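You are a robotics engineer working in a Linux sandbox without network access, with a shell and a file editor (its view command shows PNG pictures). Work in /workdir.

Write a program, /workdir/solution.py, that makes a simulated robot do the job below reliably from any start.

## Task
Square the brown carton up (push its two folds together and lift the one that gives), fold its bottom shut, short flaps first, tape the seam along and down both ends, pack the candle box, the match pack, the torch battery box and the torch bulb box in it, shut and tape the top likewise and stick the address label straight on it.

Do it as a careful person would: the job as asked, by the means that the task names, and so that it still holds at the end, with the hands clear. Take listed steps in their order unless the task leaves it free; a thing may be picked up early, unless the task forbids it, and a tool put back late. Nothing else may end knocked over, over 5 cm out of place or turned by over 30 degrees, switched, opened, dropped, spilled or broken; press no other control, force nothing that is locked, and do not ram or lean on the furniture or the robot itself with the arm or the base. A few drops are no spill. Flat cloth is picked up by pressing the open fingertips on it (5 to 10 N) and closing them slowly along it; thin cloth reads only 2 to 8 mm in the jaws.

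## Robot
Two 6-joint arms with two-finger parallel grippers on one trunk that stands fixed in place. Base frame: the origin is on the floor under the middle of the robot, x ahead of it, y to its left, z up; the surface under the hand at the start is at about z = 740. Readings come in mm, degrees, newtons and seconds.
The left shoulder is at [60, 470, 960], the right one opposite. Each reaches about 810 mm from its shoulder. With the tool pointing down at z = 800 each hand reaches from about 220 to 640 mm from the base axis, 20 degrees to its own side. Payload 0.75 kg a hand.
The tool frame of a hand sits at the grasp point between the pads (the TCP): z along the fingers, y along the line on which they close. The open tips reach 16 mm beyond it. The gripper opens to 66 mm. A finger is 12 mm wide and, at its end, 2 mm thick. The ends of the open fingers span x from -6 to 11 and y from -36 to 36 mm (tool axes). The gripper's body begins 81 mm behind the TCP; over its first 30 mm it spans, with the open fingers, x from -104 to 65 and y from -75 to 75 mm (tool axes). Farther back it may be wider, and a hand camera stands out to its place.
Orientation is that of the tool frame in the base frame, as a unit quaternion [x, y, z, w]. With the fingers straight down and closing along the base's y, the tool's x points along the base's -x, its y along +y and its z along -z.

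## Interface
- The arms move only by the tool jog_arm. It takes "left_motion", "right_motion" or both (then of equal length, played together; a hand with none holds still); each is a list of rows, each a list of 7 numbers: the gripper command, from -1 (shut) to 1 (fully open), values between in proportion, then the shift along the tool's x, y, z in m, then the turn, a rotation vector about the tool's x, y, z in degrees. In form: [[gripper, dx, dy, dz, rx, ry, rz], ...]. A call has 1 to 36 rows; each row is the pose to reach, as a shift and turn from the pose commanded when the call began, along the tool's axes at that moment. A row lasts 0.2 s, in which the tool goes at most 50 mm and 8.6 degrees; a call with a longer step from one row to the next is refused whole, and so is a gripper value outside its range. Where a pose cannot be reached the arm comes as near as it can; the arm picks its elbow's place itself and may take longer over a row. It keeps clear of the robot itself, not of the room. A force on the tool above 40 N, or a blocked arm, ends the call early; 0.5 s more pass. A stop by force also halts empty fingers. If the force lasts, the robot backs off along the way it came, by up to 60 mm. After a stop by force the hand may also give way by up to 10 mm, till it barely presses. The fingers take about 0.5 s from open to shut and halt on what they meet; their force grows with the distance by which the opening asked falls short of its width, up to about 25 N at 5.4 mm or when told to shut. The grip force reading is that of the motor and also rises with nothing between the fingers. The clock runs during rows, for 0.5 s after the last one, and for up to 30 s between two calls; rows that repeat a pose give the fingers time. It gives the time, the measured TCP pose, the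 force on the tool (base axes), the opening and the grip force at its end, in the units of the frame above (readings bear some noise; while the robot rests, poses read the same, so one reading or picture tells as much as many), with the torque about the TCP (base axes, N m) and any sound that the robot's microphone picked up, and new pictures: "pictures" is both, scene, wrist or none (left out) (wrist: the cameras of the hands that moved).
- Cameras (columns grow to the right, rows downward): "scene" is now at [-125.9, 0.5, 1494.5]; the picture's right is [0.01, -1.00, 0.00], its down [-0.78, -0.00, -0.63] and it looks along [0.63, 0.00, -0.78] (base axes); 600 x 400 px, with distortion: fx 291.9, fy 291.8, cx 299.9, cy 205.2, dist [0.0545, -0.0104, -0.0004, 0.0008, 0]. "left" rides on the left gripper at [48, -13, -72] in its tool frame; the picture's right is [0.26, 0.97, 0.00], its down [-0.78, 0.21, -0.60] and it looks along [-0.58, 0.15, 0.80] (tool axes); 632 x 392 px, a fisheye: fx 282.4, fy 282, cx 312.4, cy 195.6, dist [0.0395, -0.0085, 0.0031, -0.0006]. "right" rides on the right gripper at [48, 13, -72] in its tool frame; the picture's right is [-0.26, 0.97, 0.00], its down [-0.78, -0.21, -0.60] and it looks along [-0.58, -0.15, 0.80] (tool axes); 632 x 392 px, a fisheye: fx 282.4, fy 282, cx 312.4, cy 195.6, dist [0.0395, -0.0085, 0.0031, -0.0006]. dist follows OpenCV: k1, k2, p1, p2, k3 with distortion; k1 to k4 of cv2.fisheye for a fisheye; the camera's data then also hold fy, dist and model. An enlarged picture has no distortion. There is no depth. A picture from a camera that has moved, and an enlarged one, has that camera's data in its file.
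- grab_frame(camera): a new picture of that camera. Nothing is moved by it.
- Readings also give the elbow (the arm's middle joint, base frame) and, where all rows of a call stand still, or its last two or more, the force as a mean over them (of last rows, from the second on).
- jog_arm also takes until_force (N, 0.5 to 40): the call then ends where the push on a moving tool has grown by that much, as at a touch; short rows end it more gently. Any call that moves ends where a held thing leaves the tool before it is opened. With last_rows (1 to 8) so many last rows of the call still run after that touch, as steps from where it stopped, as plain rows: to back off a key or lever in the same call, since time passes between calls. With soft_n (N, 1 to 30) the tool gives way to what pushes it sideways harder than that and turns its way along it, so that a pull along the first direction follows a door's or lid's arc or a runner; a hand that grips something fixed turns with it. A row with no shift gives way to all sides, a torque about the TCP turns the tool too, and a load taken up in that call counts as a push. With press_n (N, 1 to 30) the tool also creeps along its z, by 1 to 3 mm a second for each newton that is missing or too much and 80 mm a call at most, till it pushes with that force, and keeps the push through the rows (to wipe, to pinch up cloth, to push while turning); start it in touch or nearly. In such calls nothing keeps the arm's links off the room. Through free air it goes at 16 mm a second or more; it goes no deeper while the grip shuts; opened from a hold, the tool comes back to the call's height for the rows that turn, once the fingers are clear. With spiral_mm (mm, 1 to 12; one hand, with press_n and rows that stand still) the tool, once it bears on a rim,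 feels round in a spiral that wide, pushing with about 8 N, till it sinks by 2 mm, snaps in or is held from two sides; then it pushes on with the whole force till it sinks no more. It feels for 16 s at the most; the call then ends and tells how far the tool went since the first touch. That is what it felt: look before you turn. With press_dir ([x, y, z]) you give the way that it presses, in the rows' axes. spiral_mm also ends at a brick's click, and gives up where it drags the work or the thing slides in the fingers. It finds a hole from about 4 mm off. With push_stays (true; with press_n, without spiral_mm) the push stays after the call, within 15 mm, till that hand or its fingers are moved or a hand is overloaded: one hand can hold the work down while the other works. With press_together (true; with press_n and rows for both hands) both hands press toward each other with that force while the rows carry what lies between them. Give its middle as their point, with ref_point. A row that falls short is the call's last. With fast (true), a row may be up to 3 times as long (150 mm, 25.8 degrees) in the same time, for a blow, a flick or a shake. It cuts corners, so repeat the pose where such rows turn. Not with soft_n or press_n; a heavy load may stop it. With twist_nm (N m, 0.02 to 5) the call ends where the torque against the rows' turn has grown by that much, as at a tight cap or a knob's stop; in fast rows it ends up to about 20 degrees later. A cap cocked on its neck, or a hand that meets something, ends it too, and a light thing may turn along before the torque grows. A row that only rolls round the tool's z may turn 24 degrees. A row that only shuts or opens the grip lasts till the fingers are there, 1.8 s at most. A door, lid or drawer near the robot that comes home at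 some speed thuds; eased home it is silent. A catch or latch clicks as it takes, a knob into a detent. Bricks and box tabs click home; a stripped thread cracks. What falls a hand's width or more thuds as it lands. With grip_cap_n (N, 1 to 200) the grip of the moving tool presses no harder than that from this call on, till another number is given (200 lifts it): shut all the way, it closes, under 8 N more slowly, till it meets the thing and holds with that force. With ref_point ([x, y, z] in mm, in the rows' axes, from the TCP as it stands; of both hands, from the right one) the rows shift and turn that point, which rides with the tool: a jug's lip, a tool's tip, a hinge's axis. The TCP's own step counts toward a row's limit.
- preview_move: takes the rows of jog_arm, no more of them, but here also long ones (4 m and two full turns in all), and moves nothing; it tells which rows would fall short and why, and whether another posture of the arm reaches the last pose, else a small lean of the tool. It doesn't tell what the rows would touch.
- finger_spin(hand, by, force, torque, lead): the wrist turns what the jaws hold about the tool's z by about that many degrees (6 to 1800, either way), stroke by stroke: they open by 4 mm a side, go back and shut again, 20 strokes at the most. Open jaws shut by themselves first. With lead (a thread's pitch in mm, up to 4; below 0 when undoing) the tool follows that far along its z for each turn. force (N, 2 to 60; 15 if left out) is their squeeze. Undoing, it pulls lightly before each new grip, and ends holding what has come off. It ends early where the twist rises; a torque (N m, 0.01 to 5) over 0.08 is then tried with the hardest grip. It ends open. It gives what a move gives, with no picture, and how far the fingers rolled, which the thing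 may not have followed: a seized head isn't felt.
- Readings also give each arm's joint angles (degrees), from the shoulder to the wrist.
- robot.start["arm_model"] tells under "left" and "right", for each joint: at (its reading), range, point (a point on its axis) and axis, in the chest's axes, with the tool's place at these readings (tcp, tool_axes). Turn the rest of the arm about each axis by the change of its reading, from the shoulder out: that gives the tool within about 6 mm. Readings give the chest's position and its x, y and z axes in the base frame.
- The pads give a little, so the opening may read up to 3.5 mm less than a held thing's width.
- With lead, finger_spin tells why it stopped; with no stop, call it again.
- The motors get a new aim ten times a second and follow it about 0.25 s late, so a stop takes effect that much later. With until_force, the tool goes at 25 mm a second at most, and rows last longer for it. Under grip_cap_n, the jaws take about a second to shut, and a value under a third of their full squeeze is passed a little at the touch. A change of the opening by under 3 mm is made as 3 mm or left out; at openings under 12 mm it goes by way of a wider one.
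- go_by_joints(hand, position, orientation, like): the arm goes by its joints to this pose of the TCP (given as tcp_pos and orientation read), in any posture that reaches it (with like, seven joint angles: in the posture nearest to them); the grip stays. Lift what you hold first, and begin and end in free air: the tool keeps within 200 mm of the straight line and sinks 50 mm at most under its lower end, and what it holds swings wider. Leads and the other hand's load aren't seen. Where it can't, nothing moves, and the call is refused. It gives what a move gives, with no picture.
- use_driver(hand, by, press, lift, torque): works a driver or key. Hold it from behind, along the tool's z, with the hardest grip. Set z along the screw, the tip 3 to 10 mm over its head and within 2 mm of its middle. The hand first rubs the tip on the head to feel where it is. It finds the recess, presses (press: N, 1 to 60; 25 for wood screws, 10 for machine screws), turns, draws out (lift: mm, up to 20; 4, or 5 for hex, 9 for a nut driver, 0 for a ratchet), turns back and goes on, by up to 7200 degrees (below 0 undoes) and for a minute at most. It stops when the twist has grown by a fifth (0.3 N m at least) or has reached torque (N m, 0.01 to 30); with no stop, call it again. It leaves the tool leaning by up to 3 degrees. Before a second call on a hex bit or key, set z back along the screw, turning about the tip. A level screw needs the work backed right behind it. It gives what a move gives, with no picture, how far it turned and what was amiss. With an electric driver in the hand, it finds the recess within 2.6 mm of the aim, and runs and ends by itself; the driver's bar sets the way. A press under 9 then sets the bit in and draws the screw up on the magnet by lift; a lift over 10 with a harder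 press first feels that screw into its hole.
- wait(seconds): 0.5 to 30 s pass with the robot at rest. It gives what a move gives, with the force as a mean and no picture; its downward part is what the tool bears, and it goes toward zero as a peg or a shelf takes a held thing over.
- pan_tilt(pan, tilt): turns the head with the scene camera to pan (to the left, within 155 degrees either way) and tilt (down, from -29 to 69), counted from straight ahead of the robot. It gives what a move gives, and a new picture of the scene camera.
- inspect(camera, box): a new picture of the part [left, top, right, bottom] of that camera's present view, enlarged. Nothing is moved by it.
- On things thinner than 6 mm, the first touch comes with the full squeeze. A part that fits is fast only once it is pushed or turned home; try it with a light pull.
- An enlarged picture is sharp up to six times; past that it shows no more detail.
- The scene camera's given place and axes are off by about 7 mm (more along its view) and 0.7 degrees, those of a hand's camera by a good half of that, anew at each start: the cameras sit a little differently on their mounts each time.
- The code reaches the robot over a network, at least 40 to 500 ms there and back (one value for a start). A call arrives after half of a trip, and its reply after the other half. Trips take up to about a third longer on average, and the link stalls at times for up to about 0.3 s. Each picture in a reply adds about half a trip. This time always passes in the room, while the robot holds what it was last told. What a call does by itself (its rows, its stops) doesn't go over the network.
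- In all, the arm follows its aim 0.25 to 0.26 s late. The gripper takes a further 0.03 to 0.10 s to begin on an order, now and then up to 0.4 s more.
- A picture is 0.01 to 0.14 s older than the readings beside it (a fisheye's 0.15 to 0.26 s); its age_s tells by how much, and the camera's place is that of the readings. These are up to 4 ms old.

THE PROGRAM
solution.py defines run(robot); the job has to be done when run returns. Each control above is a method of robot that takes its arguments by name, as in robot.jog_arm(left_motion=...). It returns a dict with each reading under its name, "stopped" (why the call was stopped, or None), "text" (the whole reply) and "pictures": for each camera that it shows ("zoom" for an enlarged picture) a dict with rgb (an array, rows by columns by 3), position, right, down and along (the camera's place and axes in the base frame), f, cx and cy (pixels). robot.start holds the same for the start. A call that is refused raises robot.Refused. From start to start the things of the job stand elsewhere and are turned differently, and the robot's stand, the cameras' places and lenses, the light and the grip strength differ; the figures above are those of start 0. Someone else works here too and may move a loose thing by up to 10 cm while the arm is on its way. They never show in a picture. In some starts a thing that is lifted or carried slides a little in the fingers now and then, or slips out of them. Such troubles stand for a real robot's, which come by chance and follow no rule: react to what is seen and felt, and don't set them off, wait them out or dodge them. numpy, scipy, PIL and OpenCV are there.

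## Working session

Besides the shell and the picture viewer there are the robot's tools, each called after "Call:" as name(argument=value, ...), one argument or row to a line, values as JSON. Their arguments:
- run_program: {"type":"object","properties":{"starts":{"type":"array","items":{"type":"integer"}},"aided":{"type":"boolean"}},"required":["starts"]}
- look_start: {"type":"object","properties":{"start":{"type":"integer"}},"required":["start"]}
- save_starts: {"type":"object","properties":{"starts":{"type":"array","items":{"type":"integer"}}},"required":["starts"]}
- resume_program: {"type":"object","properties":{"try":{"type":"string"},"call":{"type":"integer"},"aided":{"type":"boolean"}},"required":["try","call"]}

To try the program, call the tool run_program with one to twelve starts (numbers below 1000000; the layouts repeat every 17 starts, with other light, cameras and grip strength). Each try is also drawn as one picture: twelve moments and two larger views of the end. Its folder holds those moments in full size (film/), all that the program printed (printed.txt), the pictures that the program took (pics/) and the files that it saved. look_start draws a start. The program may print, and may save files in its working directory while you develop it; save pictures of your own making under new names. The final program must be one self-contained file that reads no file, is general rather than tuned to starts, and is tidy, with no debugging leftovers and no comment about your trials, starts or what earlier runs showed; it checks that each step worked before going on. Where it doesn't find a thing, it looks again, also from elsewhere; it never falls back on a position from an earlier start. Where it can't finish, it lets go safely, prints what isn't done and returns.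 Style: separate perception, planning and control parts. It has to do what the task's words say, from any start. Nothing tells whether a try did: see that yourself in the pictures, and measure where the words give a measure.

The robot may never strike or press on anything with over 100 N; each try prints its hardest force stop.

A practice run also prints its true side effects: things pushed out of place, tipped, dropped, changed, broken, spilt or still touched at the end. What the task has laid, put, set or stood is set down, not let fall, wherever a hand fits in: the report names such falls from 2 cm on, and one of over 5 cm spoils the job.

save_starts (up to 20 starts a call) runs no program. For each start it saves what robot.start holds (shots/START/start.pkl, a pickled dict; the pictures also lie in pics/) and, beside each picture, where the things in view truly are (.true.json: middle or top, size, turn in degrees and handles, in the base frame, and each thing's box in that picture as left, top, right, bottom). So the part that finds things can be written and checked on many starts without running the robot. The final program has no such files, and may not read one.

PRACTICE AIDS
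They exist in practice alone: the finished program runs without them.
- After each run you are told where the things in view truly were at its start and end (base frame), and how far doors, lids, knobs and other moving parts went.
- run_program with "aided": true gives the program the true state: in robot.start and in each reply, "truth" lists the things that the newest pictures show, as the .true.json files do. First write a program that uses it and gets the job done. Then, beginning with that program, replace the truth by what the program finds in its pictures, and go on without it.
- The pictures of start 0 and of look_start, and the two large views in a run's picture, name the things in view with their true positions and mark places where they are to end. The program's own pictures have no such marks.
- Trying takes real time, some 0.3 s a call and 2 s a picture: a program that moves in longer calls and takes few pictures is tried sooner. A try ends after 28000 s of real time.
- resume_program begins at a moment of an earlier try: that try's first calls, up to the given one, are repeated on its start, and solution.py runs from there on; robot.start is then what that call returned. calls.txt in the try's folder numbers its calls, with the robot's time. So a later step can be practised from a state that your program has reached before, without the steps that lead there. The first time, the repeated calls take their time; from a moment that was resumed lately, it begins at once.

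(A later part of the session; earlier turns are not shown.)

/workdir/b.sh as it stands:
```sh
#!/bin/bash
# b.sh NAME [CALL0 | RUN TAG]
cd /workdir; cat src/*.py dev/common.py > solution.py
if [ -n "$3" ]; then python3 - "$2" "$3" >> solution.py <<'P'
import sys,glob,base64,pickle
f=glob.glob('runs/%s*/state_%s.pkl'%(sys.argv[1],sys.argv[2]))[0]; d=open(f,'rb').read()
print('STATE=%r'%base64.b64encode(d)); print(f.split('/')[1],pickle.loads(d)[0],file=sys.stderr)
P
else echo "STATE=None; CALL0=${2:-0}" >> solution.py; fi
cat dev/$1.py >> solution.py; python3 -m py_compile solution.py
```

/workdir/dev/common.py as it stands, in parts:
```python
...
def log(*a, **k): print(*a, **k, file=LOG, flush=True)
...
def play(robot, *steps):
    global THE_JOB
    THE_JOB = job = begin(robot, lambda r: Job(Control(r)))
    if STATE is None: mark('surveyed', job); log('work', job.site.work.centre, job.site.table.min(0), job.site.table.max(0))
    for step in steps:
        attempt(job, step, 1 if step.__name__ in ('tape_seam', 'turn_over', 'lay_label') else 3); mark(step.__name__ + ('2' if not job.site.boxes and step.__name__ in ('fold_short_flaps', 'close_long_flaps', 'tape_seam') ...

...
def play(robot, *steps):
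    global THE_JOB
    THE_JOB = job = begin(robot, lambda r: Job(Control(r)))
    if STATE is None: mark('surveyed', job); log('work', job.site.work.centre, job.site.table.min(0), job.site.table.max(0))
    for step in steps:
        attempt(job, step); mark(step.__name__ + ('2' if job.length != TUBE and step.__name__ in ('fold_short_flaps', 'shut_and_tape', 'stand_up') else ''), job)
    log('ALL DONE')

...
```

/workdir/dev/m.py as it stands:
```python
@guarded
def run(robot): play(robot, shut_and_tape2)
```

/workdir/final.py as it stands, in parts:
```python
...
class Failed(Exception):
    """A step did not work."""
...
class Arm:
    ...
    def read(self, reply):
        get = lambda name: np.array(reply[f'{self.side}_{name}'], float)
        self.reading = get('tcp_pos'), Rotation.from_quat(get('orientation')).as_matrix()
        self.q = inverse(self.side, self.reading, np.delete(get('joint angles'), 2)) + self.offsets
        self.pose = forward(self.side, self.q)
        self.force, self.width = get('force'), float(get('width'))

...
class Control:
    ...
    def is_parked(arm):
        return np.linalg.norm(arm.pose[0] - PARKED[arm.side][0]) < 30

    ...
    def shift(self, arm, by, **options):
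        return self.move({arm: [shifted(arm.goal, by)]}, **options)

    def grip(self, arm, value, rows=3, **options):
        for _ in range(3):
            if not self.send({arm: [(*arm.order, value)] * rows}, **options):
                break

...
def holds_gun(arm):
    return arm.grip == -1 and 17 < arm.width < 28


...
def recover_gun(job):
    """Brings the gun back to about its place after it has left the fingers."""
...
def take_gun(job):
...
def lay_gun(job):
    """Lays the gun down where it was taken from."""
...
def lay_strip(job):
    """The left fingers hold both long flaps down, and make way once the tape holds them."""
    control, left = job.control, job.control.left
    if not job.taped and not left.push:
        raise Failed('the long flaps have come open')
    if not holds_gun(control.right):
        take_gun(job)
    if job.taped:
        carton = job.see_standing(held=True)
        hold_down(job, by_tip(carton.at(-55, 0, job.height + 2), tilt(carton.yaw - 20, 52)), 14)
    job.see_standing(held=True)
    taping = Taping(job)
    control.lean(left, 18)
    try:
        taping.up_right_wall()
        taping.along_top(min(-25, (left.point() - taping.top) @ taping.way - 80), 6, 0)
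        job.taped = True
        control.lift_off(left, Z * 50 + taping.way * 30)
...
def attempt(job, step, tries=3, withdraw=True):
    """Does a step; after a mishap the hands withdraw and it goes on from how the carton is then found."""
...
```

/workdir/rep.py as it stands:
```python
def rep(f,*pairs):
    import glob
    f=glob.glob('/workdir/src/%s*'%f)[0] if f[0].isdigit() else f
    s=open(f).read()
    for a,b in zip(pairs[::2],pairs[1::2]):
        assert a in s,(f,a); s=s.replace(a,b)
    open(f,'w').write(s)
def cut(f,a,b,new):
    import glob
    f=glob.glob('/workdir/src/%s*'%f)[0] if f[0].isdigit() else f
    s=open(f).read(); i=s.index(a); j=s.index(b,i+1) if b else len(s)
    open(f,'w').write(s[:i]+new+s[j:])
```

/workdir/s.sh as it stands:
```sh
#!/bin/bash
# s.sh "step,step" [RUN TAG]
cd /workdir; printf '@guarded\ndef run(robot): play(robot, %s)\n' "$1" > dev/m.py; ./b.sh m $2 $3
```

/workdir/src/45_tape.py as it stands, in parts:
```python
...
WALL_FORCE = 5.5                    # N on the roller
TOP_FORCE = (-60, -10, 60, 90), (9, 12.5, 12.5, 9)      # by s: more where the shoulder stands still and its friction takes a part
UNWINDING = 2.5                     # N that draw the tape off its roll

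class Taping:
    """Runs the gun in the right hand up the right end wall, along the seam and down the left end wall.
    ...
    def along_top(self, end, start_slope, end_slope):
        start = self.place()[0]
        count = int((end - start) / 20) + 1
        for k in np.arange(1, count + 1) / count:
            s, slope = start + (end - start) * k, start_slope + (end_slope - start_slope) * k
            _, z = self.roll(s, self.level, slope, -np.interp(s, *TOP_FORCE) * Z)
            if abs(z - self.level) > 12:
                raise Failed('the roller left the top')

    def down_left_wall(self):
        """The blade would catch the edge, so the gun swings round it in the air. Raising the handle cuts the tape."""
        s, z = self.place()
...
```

```bash
cd /workdir && ./s.sh "lay_strip" 125_start78 close_long_flaps | cut -c1-200
```

```text
125_start78 283
```

Call:
resume_program(
  try="125_start78",
  call=283,
  aided=true,
)

```text
start 78: the program ran to its end; ended at 626 s after 123 calls; force stops 0; side effects: none; picture: runs/126_start78/film.png
truly, at the start (base frame, mm): brown carton middle [394.0, -195.0, 742.0], turned -96.0 degrees; candle box middle [416.0, 52.0, 758.0], turned -49.0 degrees; brown carton inside top [349.0, -190.0, 823.0], turned -96.0 degrees; match pack middle [328.0, 184.0, 755.0], turned 82.0 degrees; torch battery box middle [498.0, 296.0, 755.0], turned -171.0 degrees; torch bulb box middle [551.0, 32.0, 757.0], turned 94.0 degrees; address label middle [558.0, 154.0, 815.0], turned -82.0 degrees; brown carton left wall middle [398.0, -160.0, 748.0], turned to 2.0 degrees (shut 90.0, open 0.0); brown carton left bottom flap middle [311.0, -151.0, 748.0], turned to 0.0 degrees (shut 90.0, open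 0.0); brown carton front bottom flap middle [303.0, -185.0, 742.0], turned to 0.0 degrees (shut 90.0, open 0.0); brown carton left top flap middle [484.0, -170.0, 748.0], turned to 0.0 degrees (shut 90.0, open 0.0); brown carton front top flap middle [484.0, -205.0, 742.0], turned to 0.0 degrees (shut 90.0, open 0.0); brown carton back wall middle [376.0, -354.0, 751.0], turned to 178.0 degrees (shut 90.0, open 0.0); brown carton back bottom flap middle [285.0, -344.0, 751.0], turned to 0.0 degrees (shut 90.0, open 0.0); brown carton back top flap middle [467.0, -364.0, 751.0], turned to 0.0 degrees (shut 90.0, open 0.0); label feeder middle [584.0, 158.0, 777.0], turned -82.0 degrees
truly, at the end (base frame, mm): brown carton middle [311.0, -251.0, 871.0], turned -41.0 degrees; candle box middle [326.0, 375.0, 758.0], turned 100.0 degrees; brown carton inside top [364.0, -189.0, 916.0], turned -41.0 degrees; match pack middle [328.0, 184.0, 755.0], turned 82.0 degrees; torch battery box middle [498.0, 296.0, 755.0], turned -171.0 degrees; torch bulb box middle [551.0, 32.0, 757.0], turned 94.0 degrees; address label middle [558.0, 154.0, 815.0], turned -82.0 degrees; red tape gun middle [621.0, -360.0, 769.0], turned 108.0 degrees; brown carton right wall middle [455.0, -268.0, 871.0], turned to 87.6 degrees (shut 90.0, open 0.0); brown carton right top flap middle [455.0, -268.0, 784.0], turned to 0.0 degrees (shut 90.0, open 0.0); brown carton right bottom flap middle [425.0, -241.0, 915.0], turned to 94.3 degrees (shut 90.0, open 0.0); carton leaflet middle [834.0, -357.0, 873.0], turned -106.0 degrees; brown carton back bottom flap middle [396.0, -163.0, 922.0], turned to 90.4 degrees (shut 90.0, open 0.0); brown carton back wall middle [423.0, -132.0, 871.0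], turned to 92.4 degrees (shut 90.0, open 0.0); brown carton front bottom flap middle [337.0, -220.0, 922.0], turned to 90.2 degrees (shut 90.0, open 0.0); brown carton back top flap middle [422.0, -133.0, 780.0], turned to 1.1 degrees (shut 90.0, open 0.0)
truly, parts that move: brown carton left wall turns from 90 (shut) to 0 (open) degrees: 2 at the start, 2 to 135 on the way, 87.6 at the end; brown carton left bottom flap turns from 90 (shut) to 0 (open) degrees: 0 at the start, 0 to 152 on the way, 91 at the end; brown carton front bottom flap turns from 90 (shut) to 0 (open) degrees: 0 at the start, -5.9 to 90.3 on the way, 90.2 at the end; brown carton left top flap turns from 90 (shut) to 0 (open) degrees: 0 at the start, 0 to 0 on the way, -0 at the end; brown carton front top flap turns from 90 (shut) to 0 (open) degrees: 0 at the start, 0 to 3.6 on the way, 1.9 at the end; brown carton back wall turns from 90 (shut) to 0 (open) degrees: 178 at the start, 45 to 178 on the way, 92.4 at the end; brown carton back bottom flap turns from 90 (shut) to 0 (open) degrees: 0 at the start, -8.4 to 90.4 on the way, 90.4 at the end; brown carton back top flap turns from 90 (shut) to 0 (open) degrees: 0 at the start, -0.3 to 2.7 on the way, 1.1 at the end
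Trying the step lay_strip again because the tape has gaps.
Trying the step lay_strip again because an arm did not get to its place.
```

```bash
cd /workdir && cut -c1-110 runs/126*/log.txt | sed -n 8,60p
```

```text
   #299 see tape gun (-183,-6,53) q0.82 0.11 | (589,-381,1009) 122.0 t98
   roll -131 -72 40 -> -126.3 -63.4 y 2.2 (-11,-1,-5) w 22.0
   roll -130 -69 40 -> -125.2 -62.0 y 1.4 (21,-4,-7) w 22.2
   roll -129 -57 40 -> -123.8 -49.3 y 1.2 (7,-3,-11) w 22.4
   roll -128 -44 40 -> -122.3 -36.0 y 0.1 (8,-3,-11) w 22.6
   roll -126 -30 40 -> -121.3 -21.1 y 0.1 (7,-4,-10) w 22.6
   roll -125 -16 40 -> -120.9 -8.9 y -0.7 (8,-4,-10) w 22.8
   roll -125 -7 40 -> -121.0 -0.1 y -1.0 (8,-4,-10) w 22.8
   roll -125 -4 40 -> -120.6 2.0 y -1.7 (8,-4,-11) w 23.0
   roll -125 -1 40 -> -120.1 9.7 y -0.1 (2,-3,-7) w 23.0
   roll -125 2 40 -> -104.0 20.6 y 4.3 (-1,0,-7) w 22.2
   roll -104 21 40 -> -94.8 25.1 y -0.9 (20,-2,-2) w 21.9
   roll -107 25 32 -> -99.3 24.8 y -4.5 (18,-1,-1) w 21.9
   roll -106 25 20 -> -98.9 22.5 y -4.5 (16,0,1) w 21.9
   roll -106 22 6 -> -94.4 17.7 y -4.7 (14,2,2) w 21.9
   roll -75 18 4 -> -88.1 12.1 y -10.6 (9,2,2) w 21.9
   roll -55 18 2 -> -66.6 12.3 y -3.5 (10,4,4) w 21.9
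   roll -35 18 0 -> -45.8 12.2 y -2.4 (10,5,4) w 21.9
   roll -29 18 -1 -> -38.5 12.4 y -1.2 (8,4,5) w 21.9
   roll -11 18 -2 -> -20.0 12.5 y 0.8 (9,5,4) w 21.9
   roll 6 18 -3 -> -0.5 12.4 y 1.0 (7,4,6) w 21.9
   roll 23 18 -4 -> 19.9 12.7 y 0.4 (8,6,4) w 21.7
   roll 40 18 -5 -> 38.3 12.7 y 0.1 (6,6,4) w 21.7
      press 7 6.5 (407,-155,930) (0,-1,6) (-3,2,7)
#347 lean 16 l p(405,-138,937) e(0,3,0) F(-3,4,19) w0.0
   roll 54 18 -6 -> 55.3 12.4 y 0.0 (4,4,-1) w 21.7
   roll 69 18 -8 -> 75.7 12.8 y -1.0 (-4,-7,-7) w 21.7
   roll 85 18 -9 -> 93.3 12.8 y 2.3 (-3,-7,-8) w 21.7
   roll 100 18 -10 -> 112.7 12.7 y 0.5 (-4,-6,-8) w 21.7
   roll 131 -7 -70 -> 128.3 -5.2 y -0.9 (-1,-9,-3) w 22.0
   roll 131 -11 -70 -> 128.3 -6.6 y -1.2 (-4,2,0) w 22.0
   roll 131 -27 -70 -> 127.6 -21.4 y -0.7 (-4,3,-1) w 22.0
   roll 131 -42 -67 -> 125.1 -36.2 y 0.8 (-6,16,-7) w 22.4
   roll 131 -55 -63 -> 123.4 -48.8 y 1.9 (-5,15,-8) w 22.4
   roll 131 -67 -58 -> 122.2 -60.8 y 1.2 (-5,15,-7) w 22.4
   roll 131 -67 -49 -> 120.1 -61.2 y 2.9 (-4,14,-6) w 22.4
   roll 131 -67 -40 -> 123.0 -57.0 y 3.3 (-5,13,-4) w 22.6
   #376 see carton (368,-188,-40,2,88,88,90,90,2) q0.98 0.01 | bbf=90; bw=92; carton (311,-251,871) y-41 t90; 
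gaps None 0.12962962962962962 1.0
OOPS #377 the tape has gaps < lay_strip:2418 < attempt:2579
   #378 [oops] bbf=90; bw=92; carton (311,-251,871) y-41 t90; fbf=90; lbf=91; gun (566,-372,1098) y137 t90; rb
   #383 see carton (369,-188,-40,2,88,88,90,90,2) q0.93 0.01 | bbf=90; bw=92; carton (311,-251,871) y-41 t90; 
   #386 see tape gun (414,-668,-27) q0.00 0.25 | (621,-360,769) 108.0 t0
   #388 see tape gun (569,-296,-50) q0.22 0.00 | (621,-360,769) 108.0 t0
   #393 see tape gun (621,-352,109) q0.63 0.01 | (621,-360,769) 108.0 t0
   #395 see tape gun (620,-352,109) q0.49 0.01 | (621,-360,769) 108.0 t0
OOPS #396 an arm did not get to its place < reach:379 < grip_gun:2281 < take_gun:2331 < lay_strip:2391
   #397 [oops] bbf=90; btf=1; bw=92; carton (311,-251,871) y-41 t90; fbf=90; ftf=1; gun (621,-360,769) y108 t0
   #401 see carton (369,-188,-40,2,88,88,90,90,2) q0.93 0.01 | bbf=90; bw=92; carton (311,-251,871) y-41 t90; 
   #403 see tape gun (620,-352,109) q0.45 0.01 | (621,-360,769) 108.0 t0
OOPS #404 an arm did not get to its place < reach:379 < grip_gun:2281 < take_gun:2331 < lay_strip:2391
   #405 [oops] bbf=90; btf=1; bw=92; carton (311,-251,871) y-41 t90; fbf=90; ftf=1; gun (621,-360,769) y108 t0
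   #406 [end] bbf=90; btf=1; bw=92; carton (311,-251,871) y-41 t90; fbf=90; ftf=1; gun (621,-360,769) y108 t0;
```

```bash
cd /workdir && grep -n "ROLLER *=\|ROLLER," src/30_things.py src/34_models.py | head -3; cat > t33.py <<'EOF'
import glob,re
for f in sorted(glob.glob('runs/1[012]*/log.txt')):
    if int(f[5:8])<105: continue
    L=open(f).read().split('\n'); i=0
    for i,l in enumerate(L):
        m=re.match(r'\s+roll (-?\d+) (-?\d+) 6 -> (\S+) (\S+)',l)
        if m and int(m[1])<-85:
            zs=[];fz=[];g=None
            for k in L[i+1:i+45]:
                n=re.match(r'\s+roll (-?\d+) (-?\d+) (-?\d+) -> (\S+) (\S+) y \S+ \((\S+),(\S+),(\S+)\)',k)
                if n and -11<int(n[3])<7 and g is None: zs.append(float(n[5])); fz+= [int(n[8])] if -20<int(n[1])<45 else []
                if k.startswith('gaps None') and g is None: g=k.split()[2][:4]
            if zs: print(f[5:16],'level',m[4],'z first %.1f min %.1f max %.1f'%(zs[0],min(zs),max(zs)),'fz',fz,'gap',g)
EOF
python3 t33.py | cut -c1-120
```

```text
src/30_things.py:52:ROLLER = 12.            # radius of the tape gun's roller
105_start17 level 12.0 z first 11.7 min 8.2 max 13.1 fz [6, 7, 3, 3] gap 0.0
105_start17 level 9.7 z first 9.2 min -0.9 max 11.1 fz [7, 7, 5, 2] gap 0.0
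105_start18 level 11.1 z first 10.6 min 10.6 max 12.3 fz [6, 6, 3, 4] gap 0.0
105_start24 level 11.7 z first 11.0 min 11.0 max 11.9 fz [6, 5, 6, 6] gap 0.0
105_start24 level 8.3 z first 8.3 min 8.3 max 10.0 fz [4, 6, 2, 1] gap 0.0
105_start25 level 11.3 z first 11.2 min 11.2 max 13.6 fz [9, 8, 9, 7] gap 0.0
105_start25 level 10.6 z first 10.7 min 10.7 max 12.8 fz [6, 5, 5, 5] gap 0.0
105_start26 level 12.9 z first 12.3 min 12.3 max 13.6 fz [6, 7, 6, 5] gap 0.0
105_start27 level 9.0 z first 8.5 min 2.7 max 10.2 fz [9, 9, 6, 8] gap 0.0
105_start27 level 6.8 z first 6.8 min 1.9 max 8.3 fz [6, 7, 8, 5] gap 0.0
105_start27 level 6.5 z first 6.1 min -14.8 max 6.7 fz [] gap None
105_start27 level 1.8 z first -9.6 min -14.8 max 7.1 fz [8, 8, 8, 8] gap None
105_start27 level 6.0 z first 5.1 min 5.1 max 8.3 fz [8, 8, 8, 8] gap 0.0
105_start29 level 13.2 z first 12.6 min 12.6 max 15.1 fz [7, 6, 5, 3] gap 0.0
105_start29 level 9.8 z first 10.3 min 10.3 max 13.0 fz [5, 4, 3, 3] gap 0.0
105_start30 level 13.5 z first 12.2 min 10.9 max 12.4 fz [6, 6, 7, 4] gap 0.0
108_start44 level 12.0 z first 10.5 min 10.5 max 11.7 fz [5, 4, 3] gap 0.0
108_start44 level 12.6 z first 11.9 min 5.6 max 13.7 fz [7, 6, 4, 3] gap 0.0
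108_start46 level 11.9 z first 11.7 min 11.7 max 13.8 fz [7, 8, 6, 5] gap 0.0
108_start46 level 10.7 z first 10.7 min 10.7 max 12.9 fz [10, 9, 7, 8] gap 0.0
108_start46 level 9.2 z first 9.0 min 9.0 max 11.2 fz [7, 9, 6, 4] gap 0.0
108_start50 level 11.0 z first 10.3 min 7.4 max 12.8 fz [6, 6, 0, 1] gap 0.0
108_start50 level 8.8 z first 9.0 min 9.0 max 10.9 fz [5, 3, 1, 0] gap 0.0
108_start52 level 7.9 z first 7.8 min 7.8 max 10.2 fz [8, 10, 10, 8] gap 0.0
108_start53 level 10.6 z first 10.4 min 10.4 max 11.6 fz [5, 5, 4, 4] gap 0.0
108_start53 level 9.1 z first 8.0 min 8.0 max 10.3 fz [5, 6, 6, 7] gap 0.0
108_start58 level 11.0 z first 10.7 min 6.1 max 11.7 fz [6, 6, 5, 2] gap 0.0
108_start59 level 10.5 z first 10.2 min 5.9 max 12.3 fz [8, 9, 8, 6] gap 0.0
108_start59 level 9.6 z first 8.7 min 8.7 max 11.4 fz [7, 7, 7, 6] gap 0.0
117_start44 level 12.6 z first 11.9 min 11.9 max 12.9 fz [6, 6, 6, 4] gap 0.0
117_start44 level 10.8 z first 10.3 min 10.1 max 11.7 fz [4, 3, 4, 2] gap 0.0
117_start45 level 8.3 z first 7.7 min 1.2 max 8.2 fz [8, 8, 7, 6] gap 0.0
117_start45 level 5.5 z first 5.7 min -0.6 max 6.1 fz [6, 5, 6, 5] gap 0.0
117_start46 level 9.8 z first 10.0 min 10.0 max 12.0 fz [7, 8, 6, 7] gap 0.0
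117_start46 level 9.0 z first 9.4 min 9.4 max 11.8 fz [4, 4, 3, 3] gap 0.0
117_start47 level 13.1 z first 13.2 min 13.1 max 13.8 fz [7, 7, 5, 4] gap 0.0
117_start47 level 12.1 z first 11.7 min 11.7 max 12.9 fz [6, 6, 8, 4] gap 0.0
117_start50 level 10.4 z first 9.9 min 9.9 max 12.1 fz [8, 9, 9, 6] gap 0.0
117_start50 level 9.0 z first 9.1 min 9.1 max 11.5 fz [5, 4, 2, 3] gap 0.0
117_start58 level 11.0 z first 10.4 min 7.8 max 12.1 fz [5, 7, 8, 4] gap 0.0
117_start58 level 8.9 z first 8.6 min 5.5 max 10.4 fz [3, 5, 1, 0] gap 0.0
117_start63 level 9.4 z first 10.1 min 8.2 max 12.6 fz [8, 8, 6, 7] gap 0.0
117_start63 level 7.4 z first 7.0 min 3.0 max 10.1 fz [8, 7, 9, 6] gap 0.0
117_start64 level 16.4 z first 14.9 min 14.3 max 15.2 fz [5, 5, 6, 2] gap 0.0
117_start64 level 13.4 z first 13.0 min 12.9 max 13.6 fz [3, 1, 2, 2] gap 0.0
117_start66 level 12.5 z first 12.1 min 12.1 max 13.1 fz [5, 6, 4, 2] gap 0.0
125_start75 level 12.7 z first 11.9 min 11.9 max 13.0 fz [5, 6, 2, 5] gap 0.0
125_start78 level 14.6 z first 11.8 min 11.6 max 12.8 fz [5, 3, 4, 0] gap 0.24
125_start78 level 13.0 z first 11.6 min 11.4 max 12.6 fz [4, 5, 4, 3] gap 0.0
126_start78 level 17.7 z first 12.1 min 12.1 max 12.8 fz [4, 6, 4, 4] gap 0.12
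```

```bash
cd /workdir && cat > /tmp/e.py <<'EOF'
from rep import *
rep('45', "TOP_FORCE = (-60, -10, 60, 90), (9, 12.5, 12.5, 9)      # by s: more where the shoulder stands still and its friction takes a part\n",
 "TOP_FORCE = (-50, -10, 55, 85), (9, 11, 11, 9)      # along the seam; in its middle the joints' friction takes more of it\n",
 """                raise Failed('the roller left the top')
""", """                raise Failed('the roller left the top')
            if s < -40:     # the roller may still be settling on the top
                self.level = min(self.level, z)
""")
rep('50', """    if not holds_gun(control.right):
        take_gun(job)
""", """    if not holds_gun(control.right):
        if not control.is_parked(control.right):
            recover_gun(job)
        take_gun(job)
""")
EOF
PYTHONPATH=. python3 /tmp/e.py && cat src/42_flaps.py | sed -n '/^def close_long_flaps/,$p'; grep -n "def see_fallen_gun" -A22 src/35_eyes.py
```

```text
def close_long_flaps(job):
    """The left jaws keep the carton at the work place by its far flap while the right hand folds the near one.
    Then the left fingers fold the far flap, spread over the seam and hold both."""
    control, left, right = job.control, job.control.left, job.control.right
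    fork = Fork(job, left, 'far', 46 if job.site.boxes else 30, -46)
    first = Push(job, right, 'near', lambda angle: tilt(job.carton.yaw + 90, np.interp(angle, (-40, 25), (10, 35)), -90), 8)
    second = Push(job, left, 'far', lambda _: tilt(job.carton.yaw - 20, 52), -35)
    align(job, 35, 10)
    control.park(right)
    pinch_flap(job, fork, 56)
    sag = min(0, left.error()[2])
    control.go({left: [fork.pose(job.flaps['far'] * share, 56) for share in (.75, .5, .25, 0)]}, turn=4, free=False)
    job.carton = job.site.work
    control.reach({left: [fork.pose(0, 55 + sag)]}, speed=6, turn=2)
    job.flaps['far'], flared = 0, job.flaps['near']
    control.travel(right, first.pose(flared, 68, 40), job.travel_height, -1)
    job.see_standing(held=True)
    push_flaps(job, [first], [(angle, 68, 6) for angle in np.arange(flared - 5, 0, 18)] + [*LONG_FOLD], backing=left)
    control.press(right, 12)
    control.grip(left, 1)
    control.go({left: [fork.pose(0, 105, 0), (*second.pose(0, 105, 50), -1), second.pose(0, 64, 50)]}, speed=15)
    job.see_standing(held=True, near=90)
    push_flaps(job, [second], [(-10, 68, 6), *LONG_FOLD])
    control.press(left, 5); arms('pressed', left, right); log(job.carton.local(left.point()), job.carton.local(right.point()))
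    carton, R = job.see_standing(held=True, far=90), second.axes(90)
    across = R[:, 1] * np.sign(R[:, 1] @ carton.e2)
    middle = left.point() - across * carton.local(left.point())[1] / (across @ carton.e2)
    left.push = -4 * Z, TIP
    control.go({left: [(*by_tip(middle, rot(np.cross(across, Z), -8) @ R), .5)]}, speed=5, free=False, pause=3)
    control.go({left: [by_tip(middle, R)]}, free=False)
    control.press(left, 14); arms('hold', left); log(job.carton.local(left.point()))
    control.lift_off(right, Z * 80 - carton.e2 * 20)
    control.park(right)
    job.see_standing(held=True)


def bend_out(job):
    """Bends both long top flaps outward at once. The left jaws turn with theirs at first, and then open
    and push it on with one finger, so that the hand stays above what stands on the table."""
    control, left, right = job.control, job.control.left, job.control.right
    fork = Fork(job, left, 'far', 41, -25)
    finger = Push(job, left, 'far', lambda _: fork.axes(-45), -25)
    finger.tip = TIP - 12 * Y
    push = Push(job, right, 'near', lambda _: tilt(job.carton.yaw + 90, 25), -22)
    control.park(right)
    pinch_flap(job, fork, 54)
    require_in_place(job)
    control.go({left: [fork.pose(0, 54)]}, turn=4, free=False)
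    control.travel(right, push.pose(0, 54, -35), job.travel_height, -1)
    push_flaps(job, [push, fork], FLARE[:4])
    try:
        control.go({left: [(*finger.pose(-45, 54, -3), 24 / 33 - 1)]}, speed=4, free=False)
        push_flaps(job, [push, finger], FLARE[4:])
    finally:
        job.flaps.update(near=-38, far=-38)
    control.go({right: [push.pose(-30, 100, -25), push.pose(-20, 150, -25)],
                left: [(*fork.pose(-40, 105), .3), fork.pose(-10, 140)]}, speed=15)
    control.park(left)


def flare(job):
    """Opens the top so far that a hand fits between the long flaps."""
    for _ in range(3):
        align(job)
        if max(job.flaps['near'], job.flaps['far']) < -24:
            return
        bend_out(job)
        job.see_standing()
    raise Failed('the top flaps did not stay open')
```

```bash
cd /workdir && cat b.sh | cut -c1-200; cat > dev/m2.py <<'EOF'
def strip2(job):
    try:
        attempt(job, lay_strip, withdraw=False)
    finally:
        lay_gun(job)
@guarded
def run(robot): play(robot, strip2)
EOF
./b.sh m2 125_start78 close_long_flaps | cut -c1-200
```

```text
#!/bin/bash
# b.sh NAME [CALL0 | RUN TAG]
cd /workdir; cat src/*.py dev/common.py > solution.py
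if [ -n "$3" ]; then python3 - "$2" "$3" >> solution.py <<'P'
import sys,glob,base64,pickle
f=glob.glob('runs/%s*/state_%s.pkl'%(sys.argv[1],sys.argv[2]))[0]; d=open(f,'rb').read()
print('STATE=%r'%base64.b64encode(d)); print(f.split('/')[1],pickle.loads(d)[0],file=sys.stderr)
P
else echo "STATE=None; CALL0=${2:-0}" >> solution.py; fi
cat dev/$1.py >> solution.py; python3 -m py_compile solution.py125_start78 283
```

Call:
resume_program(
  try="125_start78",
  call=283,
  aided=true,
)

```text
start 78: the program ran to its end; ended at 598 s after 104 calls; force stops 0; side effects: none; picture: runs/127_start78/film.png
truly, at the start (base frame, mm): brown carton middle [394.0, -195.0, 742.0], turned -96.0 degrees; candle box middle [416.0, 52.0, 758.0], turned -49.0 degrees; brown carton inside top [349.0, -190.0, 823.0], turned -96.0 degrees; match pack middle [328.0, 184.0, 755.0], turned 82.0 degrees; torch battery box middle [498.0, 296.0, 755.0], turned -171.0 degrees; torch bulb box middle [551.0, 32.0, 757.0], turned 94.0 degrees; address label middle [558.0, 154.0, 815.0], turned -82.0 degrees; brown carton left wall middle [398.0, -160.0, 748.0], turned to 2.0 degrees (shut 90.0, open 0.0); brown carton left bottom flap middle [311.0, -151.0, 748.0], turned to 0.0 degrees (shut 90.0, open 0.0); brown carton front bottom flap middle [303.0, -185.0, 742.0], turned to 0.0 degrees (shut 90.0, open 0.0); brown carton left top flap middle [484.0, -170.0, 748.0], turned to 0.0 degrees (shut 90.0, open 0.0); brown carton front top flap middle [484.0, -205.0, 742.0], turned to 0.0 degrees (shut 90.0, open 0.0); brown carton back wall middle [376.0, -354.0, 751.0], turned to 178.0 degrees (shut 90.0, open 0.0); brown carton back bottom flap middle [285.0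, -344.0, 751.0], turned to 0.0 degrees (shut 90.0, open 0.0); brown carton back top flap middle [467.0, -364.0, 751.0], turned to 0.0 degrees (shut 90.0, open 0.0); label feeder middle [584.0, 158.0, 777.0], turned -82.0 degrees
truly, at the end (base frame, mm): brown carton middle [310.0, -250.0, 871.0], turned -41.0 degrees; candle box middle [326.0, 375.0, 758.0], turned 100.0 degrees; brown carton inside top [363.0, -188.0, 916.0], turned -41.0 degrees; match pack middle [328.0, 184.0, 755.0], turned 82.0 degrees; torch battery box middle [498.0, 296.0, 755.0], turned -171.0 degrees; torch bulb box middle [551.0, 32.0, 757.0], turned 94.0 degrees; address label middle [558.0, 154.0, 815.0], turned -82.0 degrees; red tape gun middle [449.0, -587.0, 769.0], turned -14.0 degrees; brown carton right bottom flap middle [424.0, -239.0, 915.0], turned to 94.3 degrees (shut 90.0, open 0.0); brown carton front bottom flap middle [336.0, -219.0, 922.0], turned to 90.2 degrees (shut 90.0, open 0.0); brown carton right wall middle [454.0, -267.0, 871.0], turned to 87.6 degrees (shut 90.0, open 0.0); brown carton front top flap middle [311.0, -249.0, 780.0], turned to 1.8 degrees (shut 90.0, open 0.0); brown carton right top flap middle [454.0, -267.0, 784.0], turned to 0.0 degrees (shut 90.0, open 0.0); brown carton back bottom flap middle [395.0, -162.0, 922.0], turned to 90.4 degrees (shut 90.0, open 0.0); brown carton left bottom flap middle [307.0, -142.0, 918.0], turned to 91.0 degrees (shut 90.0, open 0.0); label feeder middle [584.0, 158.0, 777.0], turned -82.0 degrees
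truly, parts that move: brown carton left wall turns from 90 (shut) to 0 (open) degrees: 2 at the start, 2 to 87.6 on the way, 87.6 at the end; brown carton left bottom flap turns from 90 (shut) to 0 (open) degrees: 0 at the start, 0 to 91 on the way, 91 at the end; brown carton front bottom flap turns from 90 (shut) to 0 (open) degrees: 0 at the start, 0 to 90.3 on the way, 90.2 at the end; brown carton left top flap turns from 90 (shut) to 0 (open) degrees: 0 at the start, 0 to 0 on the way, -0 at the end; brown carton front top flap turns from 90 (shut) to 0 (open) degrees: 0 at the start, 0 to 3.6 on the way, 1.8 at the end; brown carton back wall turns from 90 (shut) to 0 (open) degrees: 178 at the start, 92.4 to 178 on the way, 92.4 at the end; brown carton back bottom flap turns from 90 (shut) to 0 (open) degrees: 0 at the start, 0 to 90.4 on the way, 90.4 at the end; brown carton back top flap turns from 90 (shut) to 0 (open) degrees: 0 at the start, -0.3 to 0 on the way, -0.3 at the end
```

```bash
cd /workdir && cut -c1-110 runs/127*/log.txt | sed -n 18,60p
```

```text
   roll -125 2 40 -> -114.2 15.0 y 1.0 (8,-4,-8) w 22.8
   roll -125 5 40 -> -98.2 20.5 y 3.9 (2,0,-9) w 22.0
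   roll -104 21 40 -> -94.4 24.0 y -3.6 (19,-2,-3) w 21.9
   roll -107 24 32 -> -99.0 22.3 y -5.1 (17,-2,-1) w 21.9
   roll -107 22 20 -> -101.8 16.0 y -5.3 (14,0,-2) w 21.9
   roll -105 16 6 -> -93.9 12.2 y -2.3 (12,2,2) w 21.9
   roll -74 12 4 -> -88.4 11.0 y -9.2 (9,1,7) w 21.9
   roll -55 11 2 -> -67.3 10.8 y -3.0 (9,2,9) w 21.9
   roll -35 11 0 -> -46.2 11.3 y -0.3 (7,3,7) w 21.9
   roll -29 11 -1 -> -38.1 11.4 y 0.7 (8,3,6) w 21.9
   roll -12 11 -2 -> -19.1 11.5 y 0.3 (8,3,8) w 21.9
   roll 6 11 -3 -> -1.3 11.6 y 1.6 (7,3,6) w 21.9
   roll 23 11 -4 -> 17.3 11.7 y 1.5 (6,4,8) w 21.9
   roll 40 11 -5 -> 38.9 11.8 y 2.2 (6,5,5) w 21.9
  settle left (1,-1,7,10,-2,-2)
      press 7 6.9 (406,-155,930) (0,-1,6) (0,-2,6)
#348 lean 16 l p(405,-138,937) e(0,3,-1) F(-3,4,19) w0.0
   roll 55 11 -6 -> 54.3 11.9 y 0.4 (7,5,6) w 21.9
   roll 70 11 -8 -> 72.6 11.9 y -1.6 (-3,-6,-3) w 21.9
   roll 85 11 -9 -> 90.9 12.2 y 1.6 (-2,-7,-3) w 21.9
   roll 100 11 -10 -> 108.7 12.2 y 1.6 (0,-5,-2) w 21.9
   roll 131 -8 -70 -> 127.8 -6.5 y -0.1 (0,-8,-4) w 22.2
   roll 131 -12 -70 -> 126.9 -7.9 y -0.7 (-4,4,0) w 22.2
   roll 131 -28 -70 -> 126.2 -23.6 y 0.4 (-4,3,-1) w 22.4
   roll 131 -43 -67 -> 124.5 -39.0 y 0.9 (-7,17,-7) w 22.6
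   roll 131 -56 -63 -> 122.9 -49.1 y 1.0 (-7,15,-7) w 22.6
   roll 131 -68 -58 -> 121.8 -62.1 y 1.9 (-5,16,-7) w 22.6
   roll 131 -68 -49 -> 119.5 -62.9 y 2.1 (-4,15,-6) w 22.6
   roll 131 -68 -40 -> 123.6 -58.1 y 3.2 (-6,14,-3) w 22.6
   #377 see carton (367,-187,-40,2,88,88,90,90,2) q0.98 0.01 | bbf=90; bw=92; carton (310,-250,871) y-41 t90; 
gaps None 0.0 1.0
gaps left 0.0 1.0
#382 laid r p(408,-588,767) e(5,1,2) F(-5,2,6) w21.9
   #385 see tape gun (453,-578,-14) q0.75 0.03 | (449,-587,769) -14.0 t0
== strip2 @387
ALL DONE
```

```bash
cd /workdir && cat > dev/m3.py <<'EOF'
ROLL = Taping.roll; DROPPED = []
def roll(self, s, z, slope, force):
    if not DROPPED:
        DROPPED.append(1); self.control.grip(self.arm, 1, 6); self.control.shift(self.arm, Z * 1, free=False); self.control.grip(self.arm, -1, 6); log('DROPPED', self.arm.width)
    return ROLL(self, s, z, slope, force)
Taping.roll = roll
def strip2(job):
    try:
        attempt(job, lay_strip, withdraw=False)
    finally:
        lay_gun(job)
@guarded
def run(robot): play(robot, strip2)
EOF
./b.sh m3 125_start78 close_long_flaps | cut -c1-200
```

```text
125_start78 283
```

Call:
resume_program(
  try="125_start78",
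  call=283,
  aided=true,
)

```text
start 78: the program ran to its end; ended at 568 s after 100 calls; force stops 1, the hardest at 55 N; side effects: none; picture: runs/128_start78/film.png
truly, at the start (base frame, mm): brown carton middle [394.0, -195.0, 742.0], turned -96.0 degrees; candle box middle [416.0, 52.0, 758.0], turned -49.0 degrees; brown carton inside top [349.0, -190.0, 823.0], turned -96.0 degrees; match pack middle [328.0, 184.0, 755.0], turned 82.0 degrees; torch battery box middle [498.0, 296.0, 755.0], turned -171.0 degrees; torch bulb box middle [551.0, 32.0, 757.0], turned 94.0 degrees; address label middle [558.0, 154.0, 815.0], turned -82.0 degrees; brown carton left wall middle [398.0, -160.0, 748.0], turned to 2.0 degrees (shut 90.0, open 0.0); brown carton left bottom flap middle [311.0, -151.0, 748.0], turned to 0.0 degrees (shut 90.0, open 0.0); brown carton front bottom flap middle [303.0, -185.0, 742.0], turned to 0.0 degrees (shut 90.0, open 0.0); brown carton left top flap middle [484.0, -170.0, 748.0], turned to 0.0 degrees (shut 90.0, open 0.0); brown carton front top flap middle [484.0, -205.0, 742.0], turned to 0.0 degrees (shut 90.0, open 0.0); brown carton back wall middle [376.0, -354.0, 751.0], turned to 178.0 degrees (shut 90.0, open 0.0); brown carton back bottom flap middle [285.0, -344.0, 751.0], turned to 0.0 degrees (shut 90.0, open 0.0); brown carton back top flap middle [467.0, -364.0, 751.0], turned to 0.0 degrees (shut 90.0, open 0.0); label feeder middle [584.0, 158.0, 777.0], turned -82.0 degrees
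truly, at the end (base frame, mm): brown carton middle [309.0, -250.0, 871.0], turned -41.0 degrees; candle box middle [326.0, 375.0, 758.0], turned 100.0 degrees; brown carton inside top [363.0, -189.0, 916.0], turned -41.0 degrees; match pack middle [328.0, 184.0, 755.0], turned 82.0 degrees; torch battery box middle [498.0, 296.0, 755.0], turned -171.0 degrees; torch bulb box middle [551.0, 32.0, 757.0], turned 94.0 degrees; address label middle [558.0, 154.0, 815.0], turned -82.0 degrees; red tape gun middle [339.0, -561.0, 767.0], turned 170.0 degrees; brown carton front bottom flap middle [331.0, -226.0, 946.0], turned to 53.3 degrees (shut 90.0, open 0.0); brown carton right bottom flap middle [424.0, -240.0, 915.0], turned to 94.3 degrees (shut 90.0, open 0.0); brown carton right wall middle [454.0, -268.0, 871.0], turned to 87.6 degrees (shut 90.0, open 0.0); brown carton back bottom flap middle [400.0, -156.0, 946.0], turned to 53.4 degrees (shut 90.0, open 0.0); brown carton front top flap middle [310.0, -250.0, 780.0], turned to 1.8 degrees (shut 90.0, open 0.0); brown carton right top flap middle [453.0, -268.0, 784.0], turned to 1.5 degrees (shut 90.0, open 0.0); brown carton left bottom flap middle [307.0, -142.0, 919.0], turned to 89.4 degrees (shut 90.0, open 0.0); label feeder middle [584.0, 158.0, 777.0], turned -82.0 degrees
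truly, parts that move: brown carton left wall turns from 90 (shut) to 0 (open) degrees: 2 at the start, 2 to 87.7 on the way, 87.6 at the end; brown carton left bottom flap turns from 90 (shut) to 0 (open) degrees: 0 at the start, 0 to 91 on the way, 89.4 at the end; brown carton front bottom flap turns from 90 (shut) to 0 (open) degrees: 0 at the start, 0 to 90.3 on the way, 53.3 at the end; brown carton left top flap turns from 90 (shut) to 0 (open) degrees: 0 at the start, 0 to 0 on the way, 0 at the end; brown carton front top flap turns from 90 (shut) to 0 (open) degrees: 0 at the start, 0 to 3.6 on the way, 1.8 at the end; brown carton back wall turns from 90 (shut) to 0 (open) degrees: 178 at the start, 92.3 to 178 on the way, 92.4 at the end; brown carton back bottom flap turns from 90 (shut) to 0 (open) degrees: 0 at the start, 0 to 90.4 on the way, 53.4 at the end; brown carton back top flap turns from 90 (shut) to 0 (open) degrees: 0 at the start, -0.3 to 0.2 on the way, 0.2 at the end
Trying the step lay_strip again because the tape gun was stopped or lost: None.
Trying the step lay_strip again because the gun does not sit well in the hand.
Trying the step strip2 again because a move was cut short: out of reach.
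Trying the step lay_strip again because the long flaps have come open.
Trying the step lay_strip again because the long flaps have come open.
```

```bash
cd /workdir && grep -v "^   roll" runs/128*/log.txt | cut -c1-170 | head -60
```

```text
   #286 see tape gun (450,-587,-19) q0.68 0.03 | (446,-596,769) -19.0 t0
[-22.2  13.1 145.5 165.6  21.1   8. ]
#291 gun r p(408,-595,767) e(1,-2,1) F(-2,2,4) w22.0
#294 gun r p(560,-357,1151) e(-1,-6,7) F(-12,1,-10) w21.7
[ -2.3  12.2  70.5  44.2  72.8 -52. ]
   #295 see carton (366,-190,-40,2,88,88,90,90,5) q0.99 0.01 | bbf=90; bw=92; carton (310,-254,871) y-41 t90; fbf=90; ftf=3; lbf=90; lw=87; gun (569,-367,1108) y86 t102; 
#296 lean 18 l p(327,-151,939) e(-2,1,0) F(2,-7,18) w49.4
   #299 see tape gun (-184,-6,52) q0.80 0.11 | (590,-381,1009) 121.0 t99
DROPPED 26.4
OOPS #323 the tape gun was stopped or lost: None < roll:2171 < roll:2768 < up_right_wall:2185 < lay_strip:2403
   #324 [oops] bbf=90; bw=92; carton (309,-252,871) y-41 t90; fbf=90; ftf=3; lbf=91; lw=87; gun (554,-355,1021) y125 t92; rbf=94; rw=87
   #325 see carton (366,-189,-40,2,88,88,90,90,4) q0.93 0.01 | bbf=90; bw=92; carton (309,-252,871) y-41 t90; fbf=90; ftf=3; lbf=91; lw=87; gun (554,-355,1020) y125 t92; 
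#326 lean 18 l p(327,-151,939) e(-2,1,0) F(2,-6,20) w49.4
   #331 see tape gun (-213,-8,52) q0.52 0.23 | (555,-355,934) 133.0 t92
OOPS #333 the gun does not sit well in the hand < see_hold:1416 < up_right_wall:2178 < lay_strip:2403 < attempt:2583
   #334 [oops] bbf=90; bw=92; carton (309,-252,871) y-41 t90; fbf=90; ftf=2; lbf=91; lw=87; gun (553,-340,1017) y118 t94; rbf=94; rw=87
   #335 see carton (366,-188,-40,2,88,88,90,90,4) q0.92 0.01 | bbf=90; bw=92; carton (309,-252,871) y-41 t90; fbf=90; ftf=2; lbf=91; lw=87; gun (553,-340,1017) y118 t94; 
#336 lean 18 l p(327,-151,939) e(-2,1,0) F(2,-6,20) w49.4
   #339 see tape gun (-214,-8,54) q0.54 0.23 | (559,-350,933) 129.0 t94
OOPS #341 the gun does not sit well in the hand < see_hold:1416 < up_right_wall:2178 < lay_strip:2403 < attempt:2583
   #342 [oops] bbf=90; bw=92; carton (309,-252,871) y-41 t90; fbf=90; ftf=2; lbf=91; lw=87; gun (557,-333,1021) y105 t97; rbf=94; rw=87
  !#345 stopped in row 8 (right hand): the force on the tool passed its limit at 55 N (the readings are from after the []
#346 laid r p(421,-590,809) e(0,0,0) F(0,1,4) w22.8
   #349 see tape gun (363,-521,-20) q0.07 0.50 | (339,-561,767) 170.0 t176
   #351 see tape gun (270,-541,-13) q0.51 0.00 | (339,-561,767) 170.0 t176
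  !#353 None ["right hand out of reach, approached as far as the arm can: row 3 (row 3: the arm would meet the robot's body; short by 15.0 mm and 4.0 degre"]
OOPS #353 a move was cut short: out of reach < go:385 < grip_gun:2275 < slide_gun:2351 < lay_gun:2378
   #354 [oops] bbf=90; bw=92; carton (310,-252,871) y-41 t90; fbf=90; ftf=2; lbf=90; lw=87; gun (339,-561,767) y170 t176; rbf=94; rw=87
   #361 see carton (367,-187,-41,2,88,88,51,53,2) q1.00 0.01 | bbf=53; bw=92; carton (309,-250,871) y-41 t90; fbf=53; ftf=1; lbf=89; gun (339,-561,767) y170 t176; rbf=94;
OOPS #361 the long flaps have come open < lay_strip:2391 < attempt:2583
   #362 [oops] bbf=53; bw=92; carton (309,-250,871) y-41 t90; fbf=53; ftf=1; lbf=89; gun (339,-561,767) y170 t176; rbf=94; rtf=1; rw=87
OOPS #362 the long flaps have come open < lay_strip:2391 < attempt:2583
   #363 [oops] bbf=53; bw=92; carton (309,-250,871) y-41 t90; fbf=53; ftf=1; lbf=89; gun (339,-561,767) y170 t176; rbf=94; rtf=1; rw=87
OOPS #363 the long flaps have come open < lay_strip:2391 < attempt:2583
   #364 [oops] bbf=53; bw=92; carton (309,-250,871) y-41 t90; fbf=53; ftf=1; lbf=89; gun (339,-561,767) y170 t176; rbf=94; rtf=1; rw=87
   #366 see tape gun (271,-550,0) q0.27 0.26 | (339,-561,767) 170.0 t176
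   #368 see tape gun (338,-995,27) q0.00 0.00 | (339,-561,767) 170.0 t176
   #371 see tape gun (209,-535,-185) q0.33 0.01 | (339,-561,767) 170.0 t176
   #375 see tape gun (210,-541,-184) q0.37 0.01 | (339,-561,767) 170.0 t176
   #380 see tape gun (168,50,97) q0.00 0.00 | (339,-561,767) 170.0 t176
OOPS #381 the tape gun has fallen upside down or out of reach < recover_gun:2327 < lay_gun:2380 < strip2:2774 < attempt:2583
   #382 [oops] bbf=53; carton (309,-250,871) y-41 t90; fbf=53; ftf=1; lbf=89; gun (339,-561,767) y170 t176; rbf=94; rtf=1; rw=87
   #383 [end] bbf=53; carton (309,-250,871) y-41 t90; fbf=53; ftf=1; lbf=89; gun (339,-561,767) y170 t176; rbf=94; rtf=1; rw=87
FAIL GunLost('the tape gun has fallen upside down or out of reach') < recover_gun:2327 < lay_gun:2380 < strip2:2774 < attempt:2583 < play:2747
```

```bash
cd /workdir && grep -n "def see_hold" -B32 -A22 src/35_eyes.py src/3*.py | grep -v "^--" | cut -d- -f3- | cut -c1-170 | head -70; grep -n "class GunHold" -A32 src/3*.py | cut -d- -f3- | cut -c1-170; grep -n "class GunModel" -B3 -A60 src/34_models.py | cut -c1-170
```

```text
        as_before = known.size if known else BOXES[name]
        for size in as_before, as_before[::-1]:
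            with suppress(Failed):
                self.site.boxes[name] = Block(self.see(BoxModel(name, size, self.gun), known and known.frame), size)
                return self.site.boxes[name]
        raise Failed(f'the {name} was not found')

    def see_lying(self, model):
        values = self.eyes.find(model, self.carton and (*self.carton.centre[:2], self.carton.yaw, self.opening, 0))
        self.carton, self.opening = Frame(values, values[2]), values[3]
        return self.carton

    def see_standing(self, held=False, **flaps):
        """Looks at the standing carton; flaps names those that have been bent since, with their angles."""
        carton = self.carton
        self.flaps.update(flaps)
        locked = self.height < BOTTOM_UP - 20 or self.flaps['right'] > 15       # a folded flap keeps it square
        model = StandingModel(self.height, [1 if locked else 5] + [10 if angle < 70 else 1 for angle in self.flaps.values()])
        model.most_stray += .2 * self.labelled
        skew = np.clip(carton.skew, -2, 2) if locked else carton.skew
        busy = (self.control.left, self.control.right) if held else ()
        values = self.eyes.find(model, (*carton.centre[:2], carton.yaw, skew, *self.flaps.values(), 0), busy)
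        self.carton, self.flaps = Frame(values, *values[2:4]), dict(zip(WALLS, values[4:8]))
        return self.carton

    def see_fallen_gun(self):
        """Finds the gun; returns whether it lies the right way up, which the place of its roller tells."""
        self.gun = self.see(FallenGunModel(), self.gun, [self.control.left])
        roller = [Block(Frame(self.gun.at(*ROLLER_ON_GUN), 0), (14, 14, 50)).corners(10)]
        view = self.eyes.look(roller, 40); log('roller', FallenGunModel().outside(view)[view.cover(roller) > 0].mean())
        return FallenGunModel().outside(view)[view.cover(roller) > 0].sum() < .6 * view.cover(roller).sum()

src/39_boxes.py:62:    def see_hold(self):
        """Looks how the gun sits in the right hand."""
        model = HeldGunModel(self.control.right.pose)
        view = self.eyes.look(model.shape(self.hold.values), 50)
        values = measure(view, model, [vec(*self.hold.values) + (0, 0, lean) for lean in (0, -8, 8)])
        if values is None:
            raise Failed('the gun does not sit well in the hand')
        self.hold = GunHold(*values)

    def see_held_label(self, expected):
        """Looks how the label hangs from the left jaws, which should hold it at this frame's middle; None if it does not."""
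        model = HeldLabelModel(self.control.left.point()[2] - TABLE)
        values = vec(*expected.centre[:2], expected.yaw, 27)
        values = measure(self.eyes.look(model.shape(values), 45), model, [values + (0, 0, turn, 0) for turn in (0, -12, 12)])
        return None if values is None else Frame(values, values[2])

    def bare_share(self, side=None):
        """How much of the tape's way over the top, or down the wall of a side, is bare. A hand looks at the right wall."""
        top, carton = self.height + 2, self.carton
        ends = [carton.at(s, 0, top) for s in (108, -108)]
        if side:
            ends = [carton.at(WALLS[side][0] * HALF_LONG, 0, top - depth) for depth in (10, 42)]
        view = self.eyes.look_by_hand(self.control.right) if side == 'right' else self.eyes.look(ends, 40)
src/30_things.py:60:class GunHold:
    """How the gun sits in the right jaws: their place along and across its handle, and the fingers' lean."""

    def __init__(self, along=-180, across=-3, lean=42):
        self.values, self.place, self.axes = (along, across, lean), vec(along, 32, across), tilt(0, lean, 180)
        self.roller = -self.axes.T @ self.place     # in the tool's axes

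    def hand(self, roller, gun_axes):
        return roller + gun_axes @ self.place, gun_axes @ self.axes

    def on_table(self, gun):
        return self.hand(gun.at(*ROLLER_ON_GUN), rot(Z, gun.yaw))


class Block:
    """An upright cuboid on the table: its frame and its size along e1, e2 and up."""

    def __init__(self, frame, size):
        self.frame, self.size = frame, vec(*size)

    def distance(self, points):
        """How far the nearest of these points is outside it."""
        d = points - self.frame.centre
        return np.max([abs(d @ self.frame.e1) - self.size[0] / 2, abs(d @ self.frame.e2) - self.size[1] / 2,
                       d[:, 2] - self.size[2]], axis=0).min()

    def corners(self, base=0):
        return np.array([self.frame.at(s * self.size[0], t * self.size[1], height)
                         for s, t, height in product((-.5, .5), (-.5, .5), (base, self.size[2]))])

    def outline(self):
        return np.array([self.frame.at(s * self.size[0], t * self.size[1])
                         for s in np.linspace(-.5, .5, 5) for t in np.linspace(-.5, .5, 5)])
47-        return view.table() | opened(view.card(), 21) | opened(view.pale(), 75)
48-
49-
50:class GunModel(Model):
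51-    name, period, usual = 'tape gun', 360, (450, -600, 0)
52-    least_outline = .38         # the loose tape and the bracket break the outline
53-
54-    def shape(self, values):
55-        gun = Frame(values, values[2])
56-        return [gun.at(*ROLLER_ON_GUN) + body @ rot(Z, gun.yaw).T for body in (TAPE_ROLL, GUN_HANDLE)]
57-
58-    def inside(self, view):
59-        return closed(view.coloured('red', 'orange'))
60-
61-
62-class FallenGunModel(GunModel):
63-    """The gun anywhere on the table, also over its edge; its red parts tell it from tape on the carton."""
64-    least_outline = .5
65-
66-    def mark(self, view):
67-        return view.coloured('red')
68-
69-    def outside(self, view):
70-        return view.table() | view.pale()
71-
72-
73-class HeldGunModel(GunModel):
74-    """The gun in a hand that has this pose; its numbers are those of a GunHold."""
75-    spread, least_outline, most_stray = (12, 8, 8), .5, .2
76-
77-    def __init__(self, pose):
78-        self.pose = pose
79-
80-    def shape(self, values):
81-        hold = GunHold(*values)
82-        return [self.pose[0] + (body - hold.place) @ hold.axes @ self.pose[1].T for body in (TAPE_ROLL, TAPE_BAND, GUN_HANDLE)]
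83-
84-    def inside(self, view):
85-        return closed(view.tape() | (view.red > .5), 7)
86-
87-    def outside(self, view):
88-        return view.table() | view.white() | view.card() & (view.red - view.blue < .7)
89-
90-
91-class LabelModel(Model):
92-    name, usual = 'address label', (540, 100, -85)
93-
94-    def __init__(self, height=LABEL[2]):
95-        self.height = height
96-
97-    def shape(self, values):
98-        return [Block(Frame(values, values[2]), (*LABEL[:2], self.height)).corners(self.height - .1)]
99-
100-    def inside(self, view):
101-        return closed(view.white())
102-
103-    def outside(self, view):
104-        return (view.grey() if self.height == LABEL[2] else view.card() | view.tape() | view.table()) & ~closed(view.white(), 15)
105-
106-
107-class HeldLabelModel(LabelModel):
108-    """The label in the jaws. Its numbers are where they hold it, its yaw and how far it droops at its middle."""
109-    spread, least_outline = (6, 6, 10, 5), .5
110-
```

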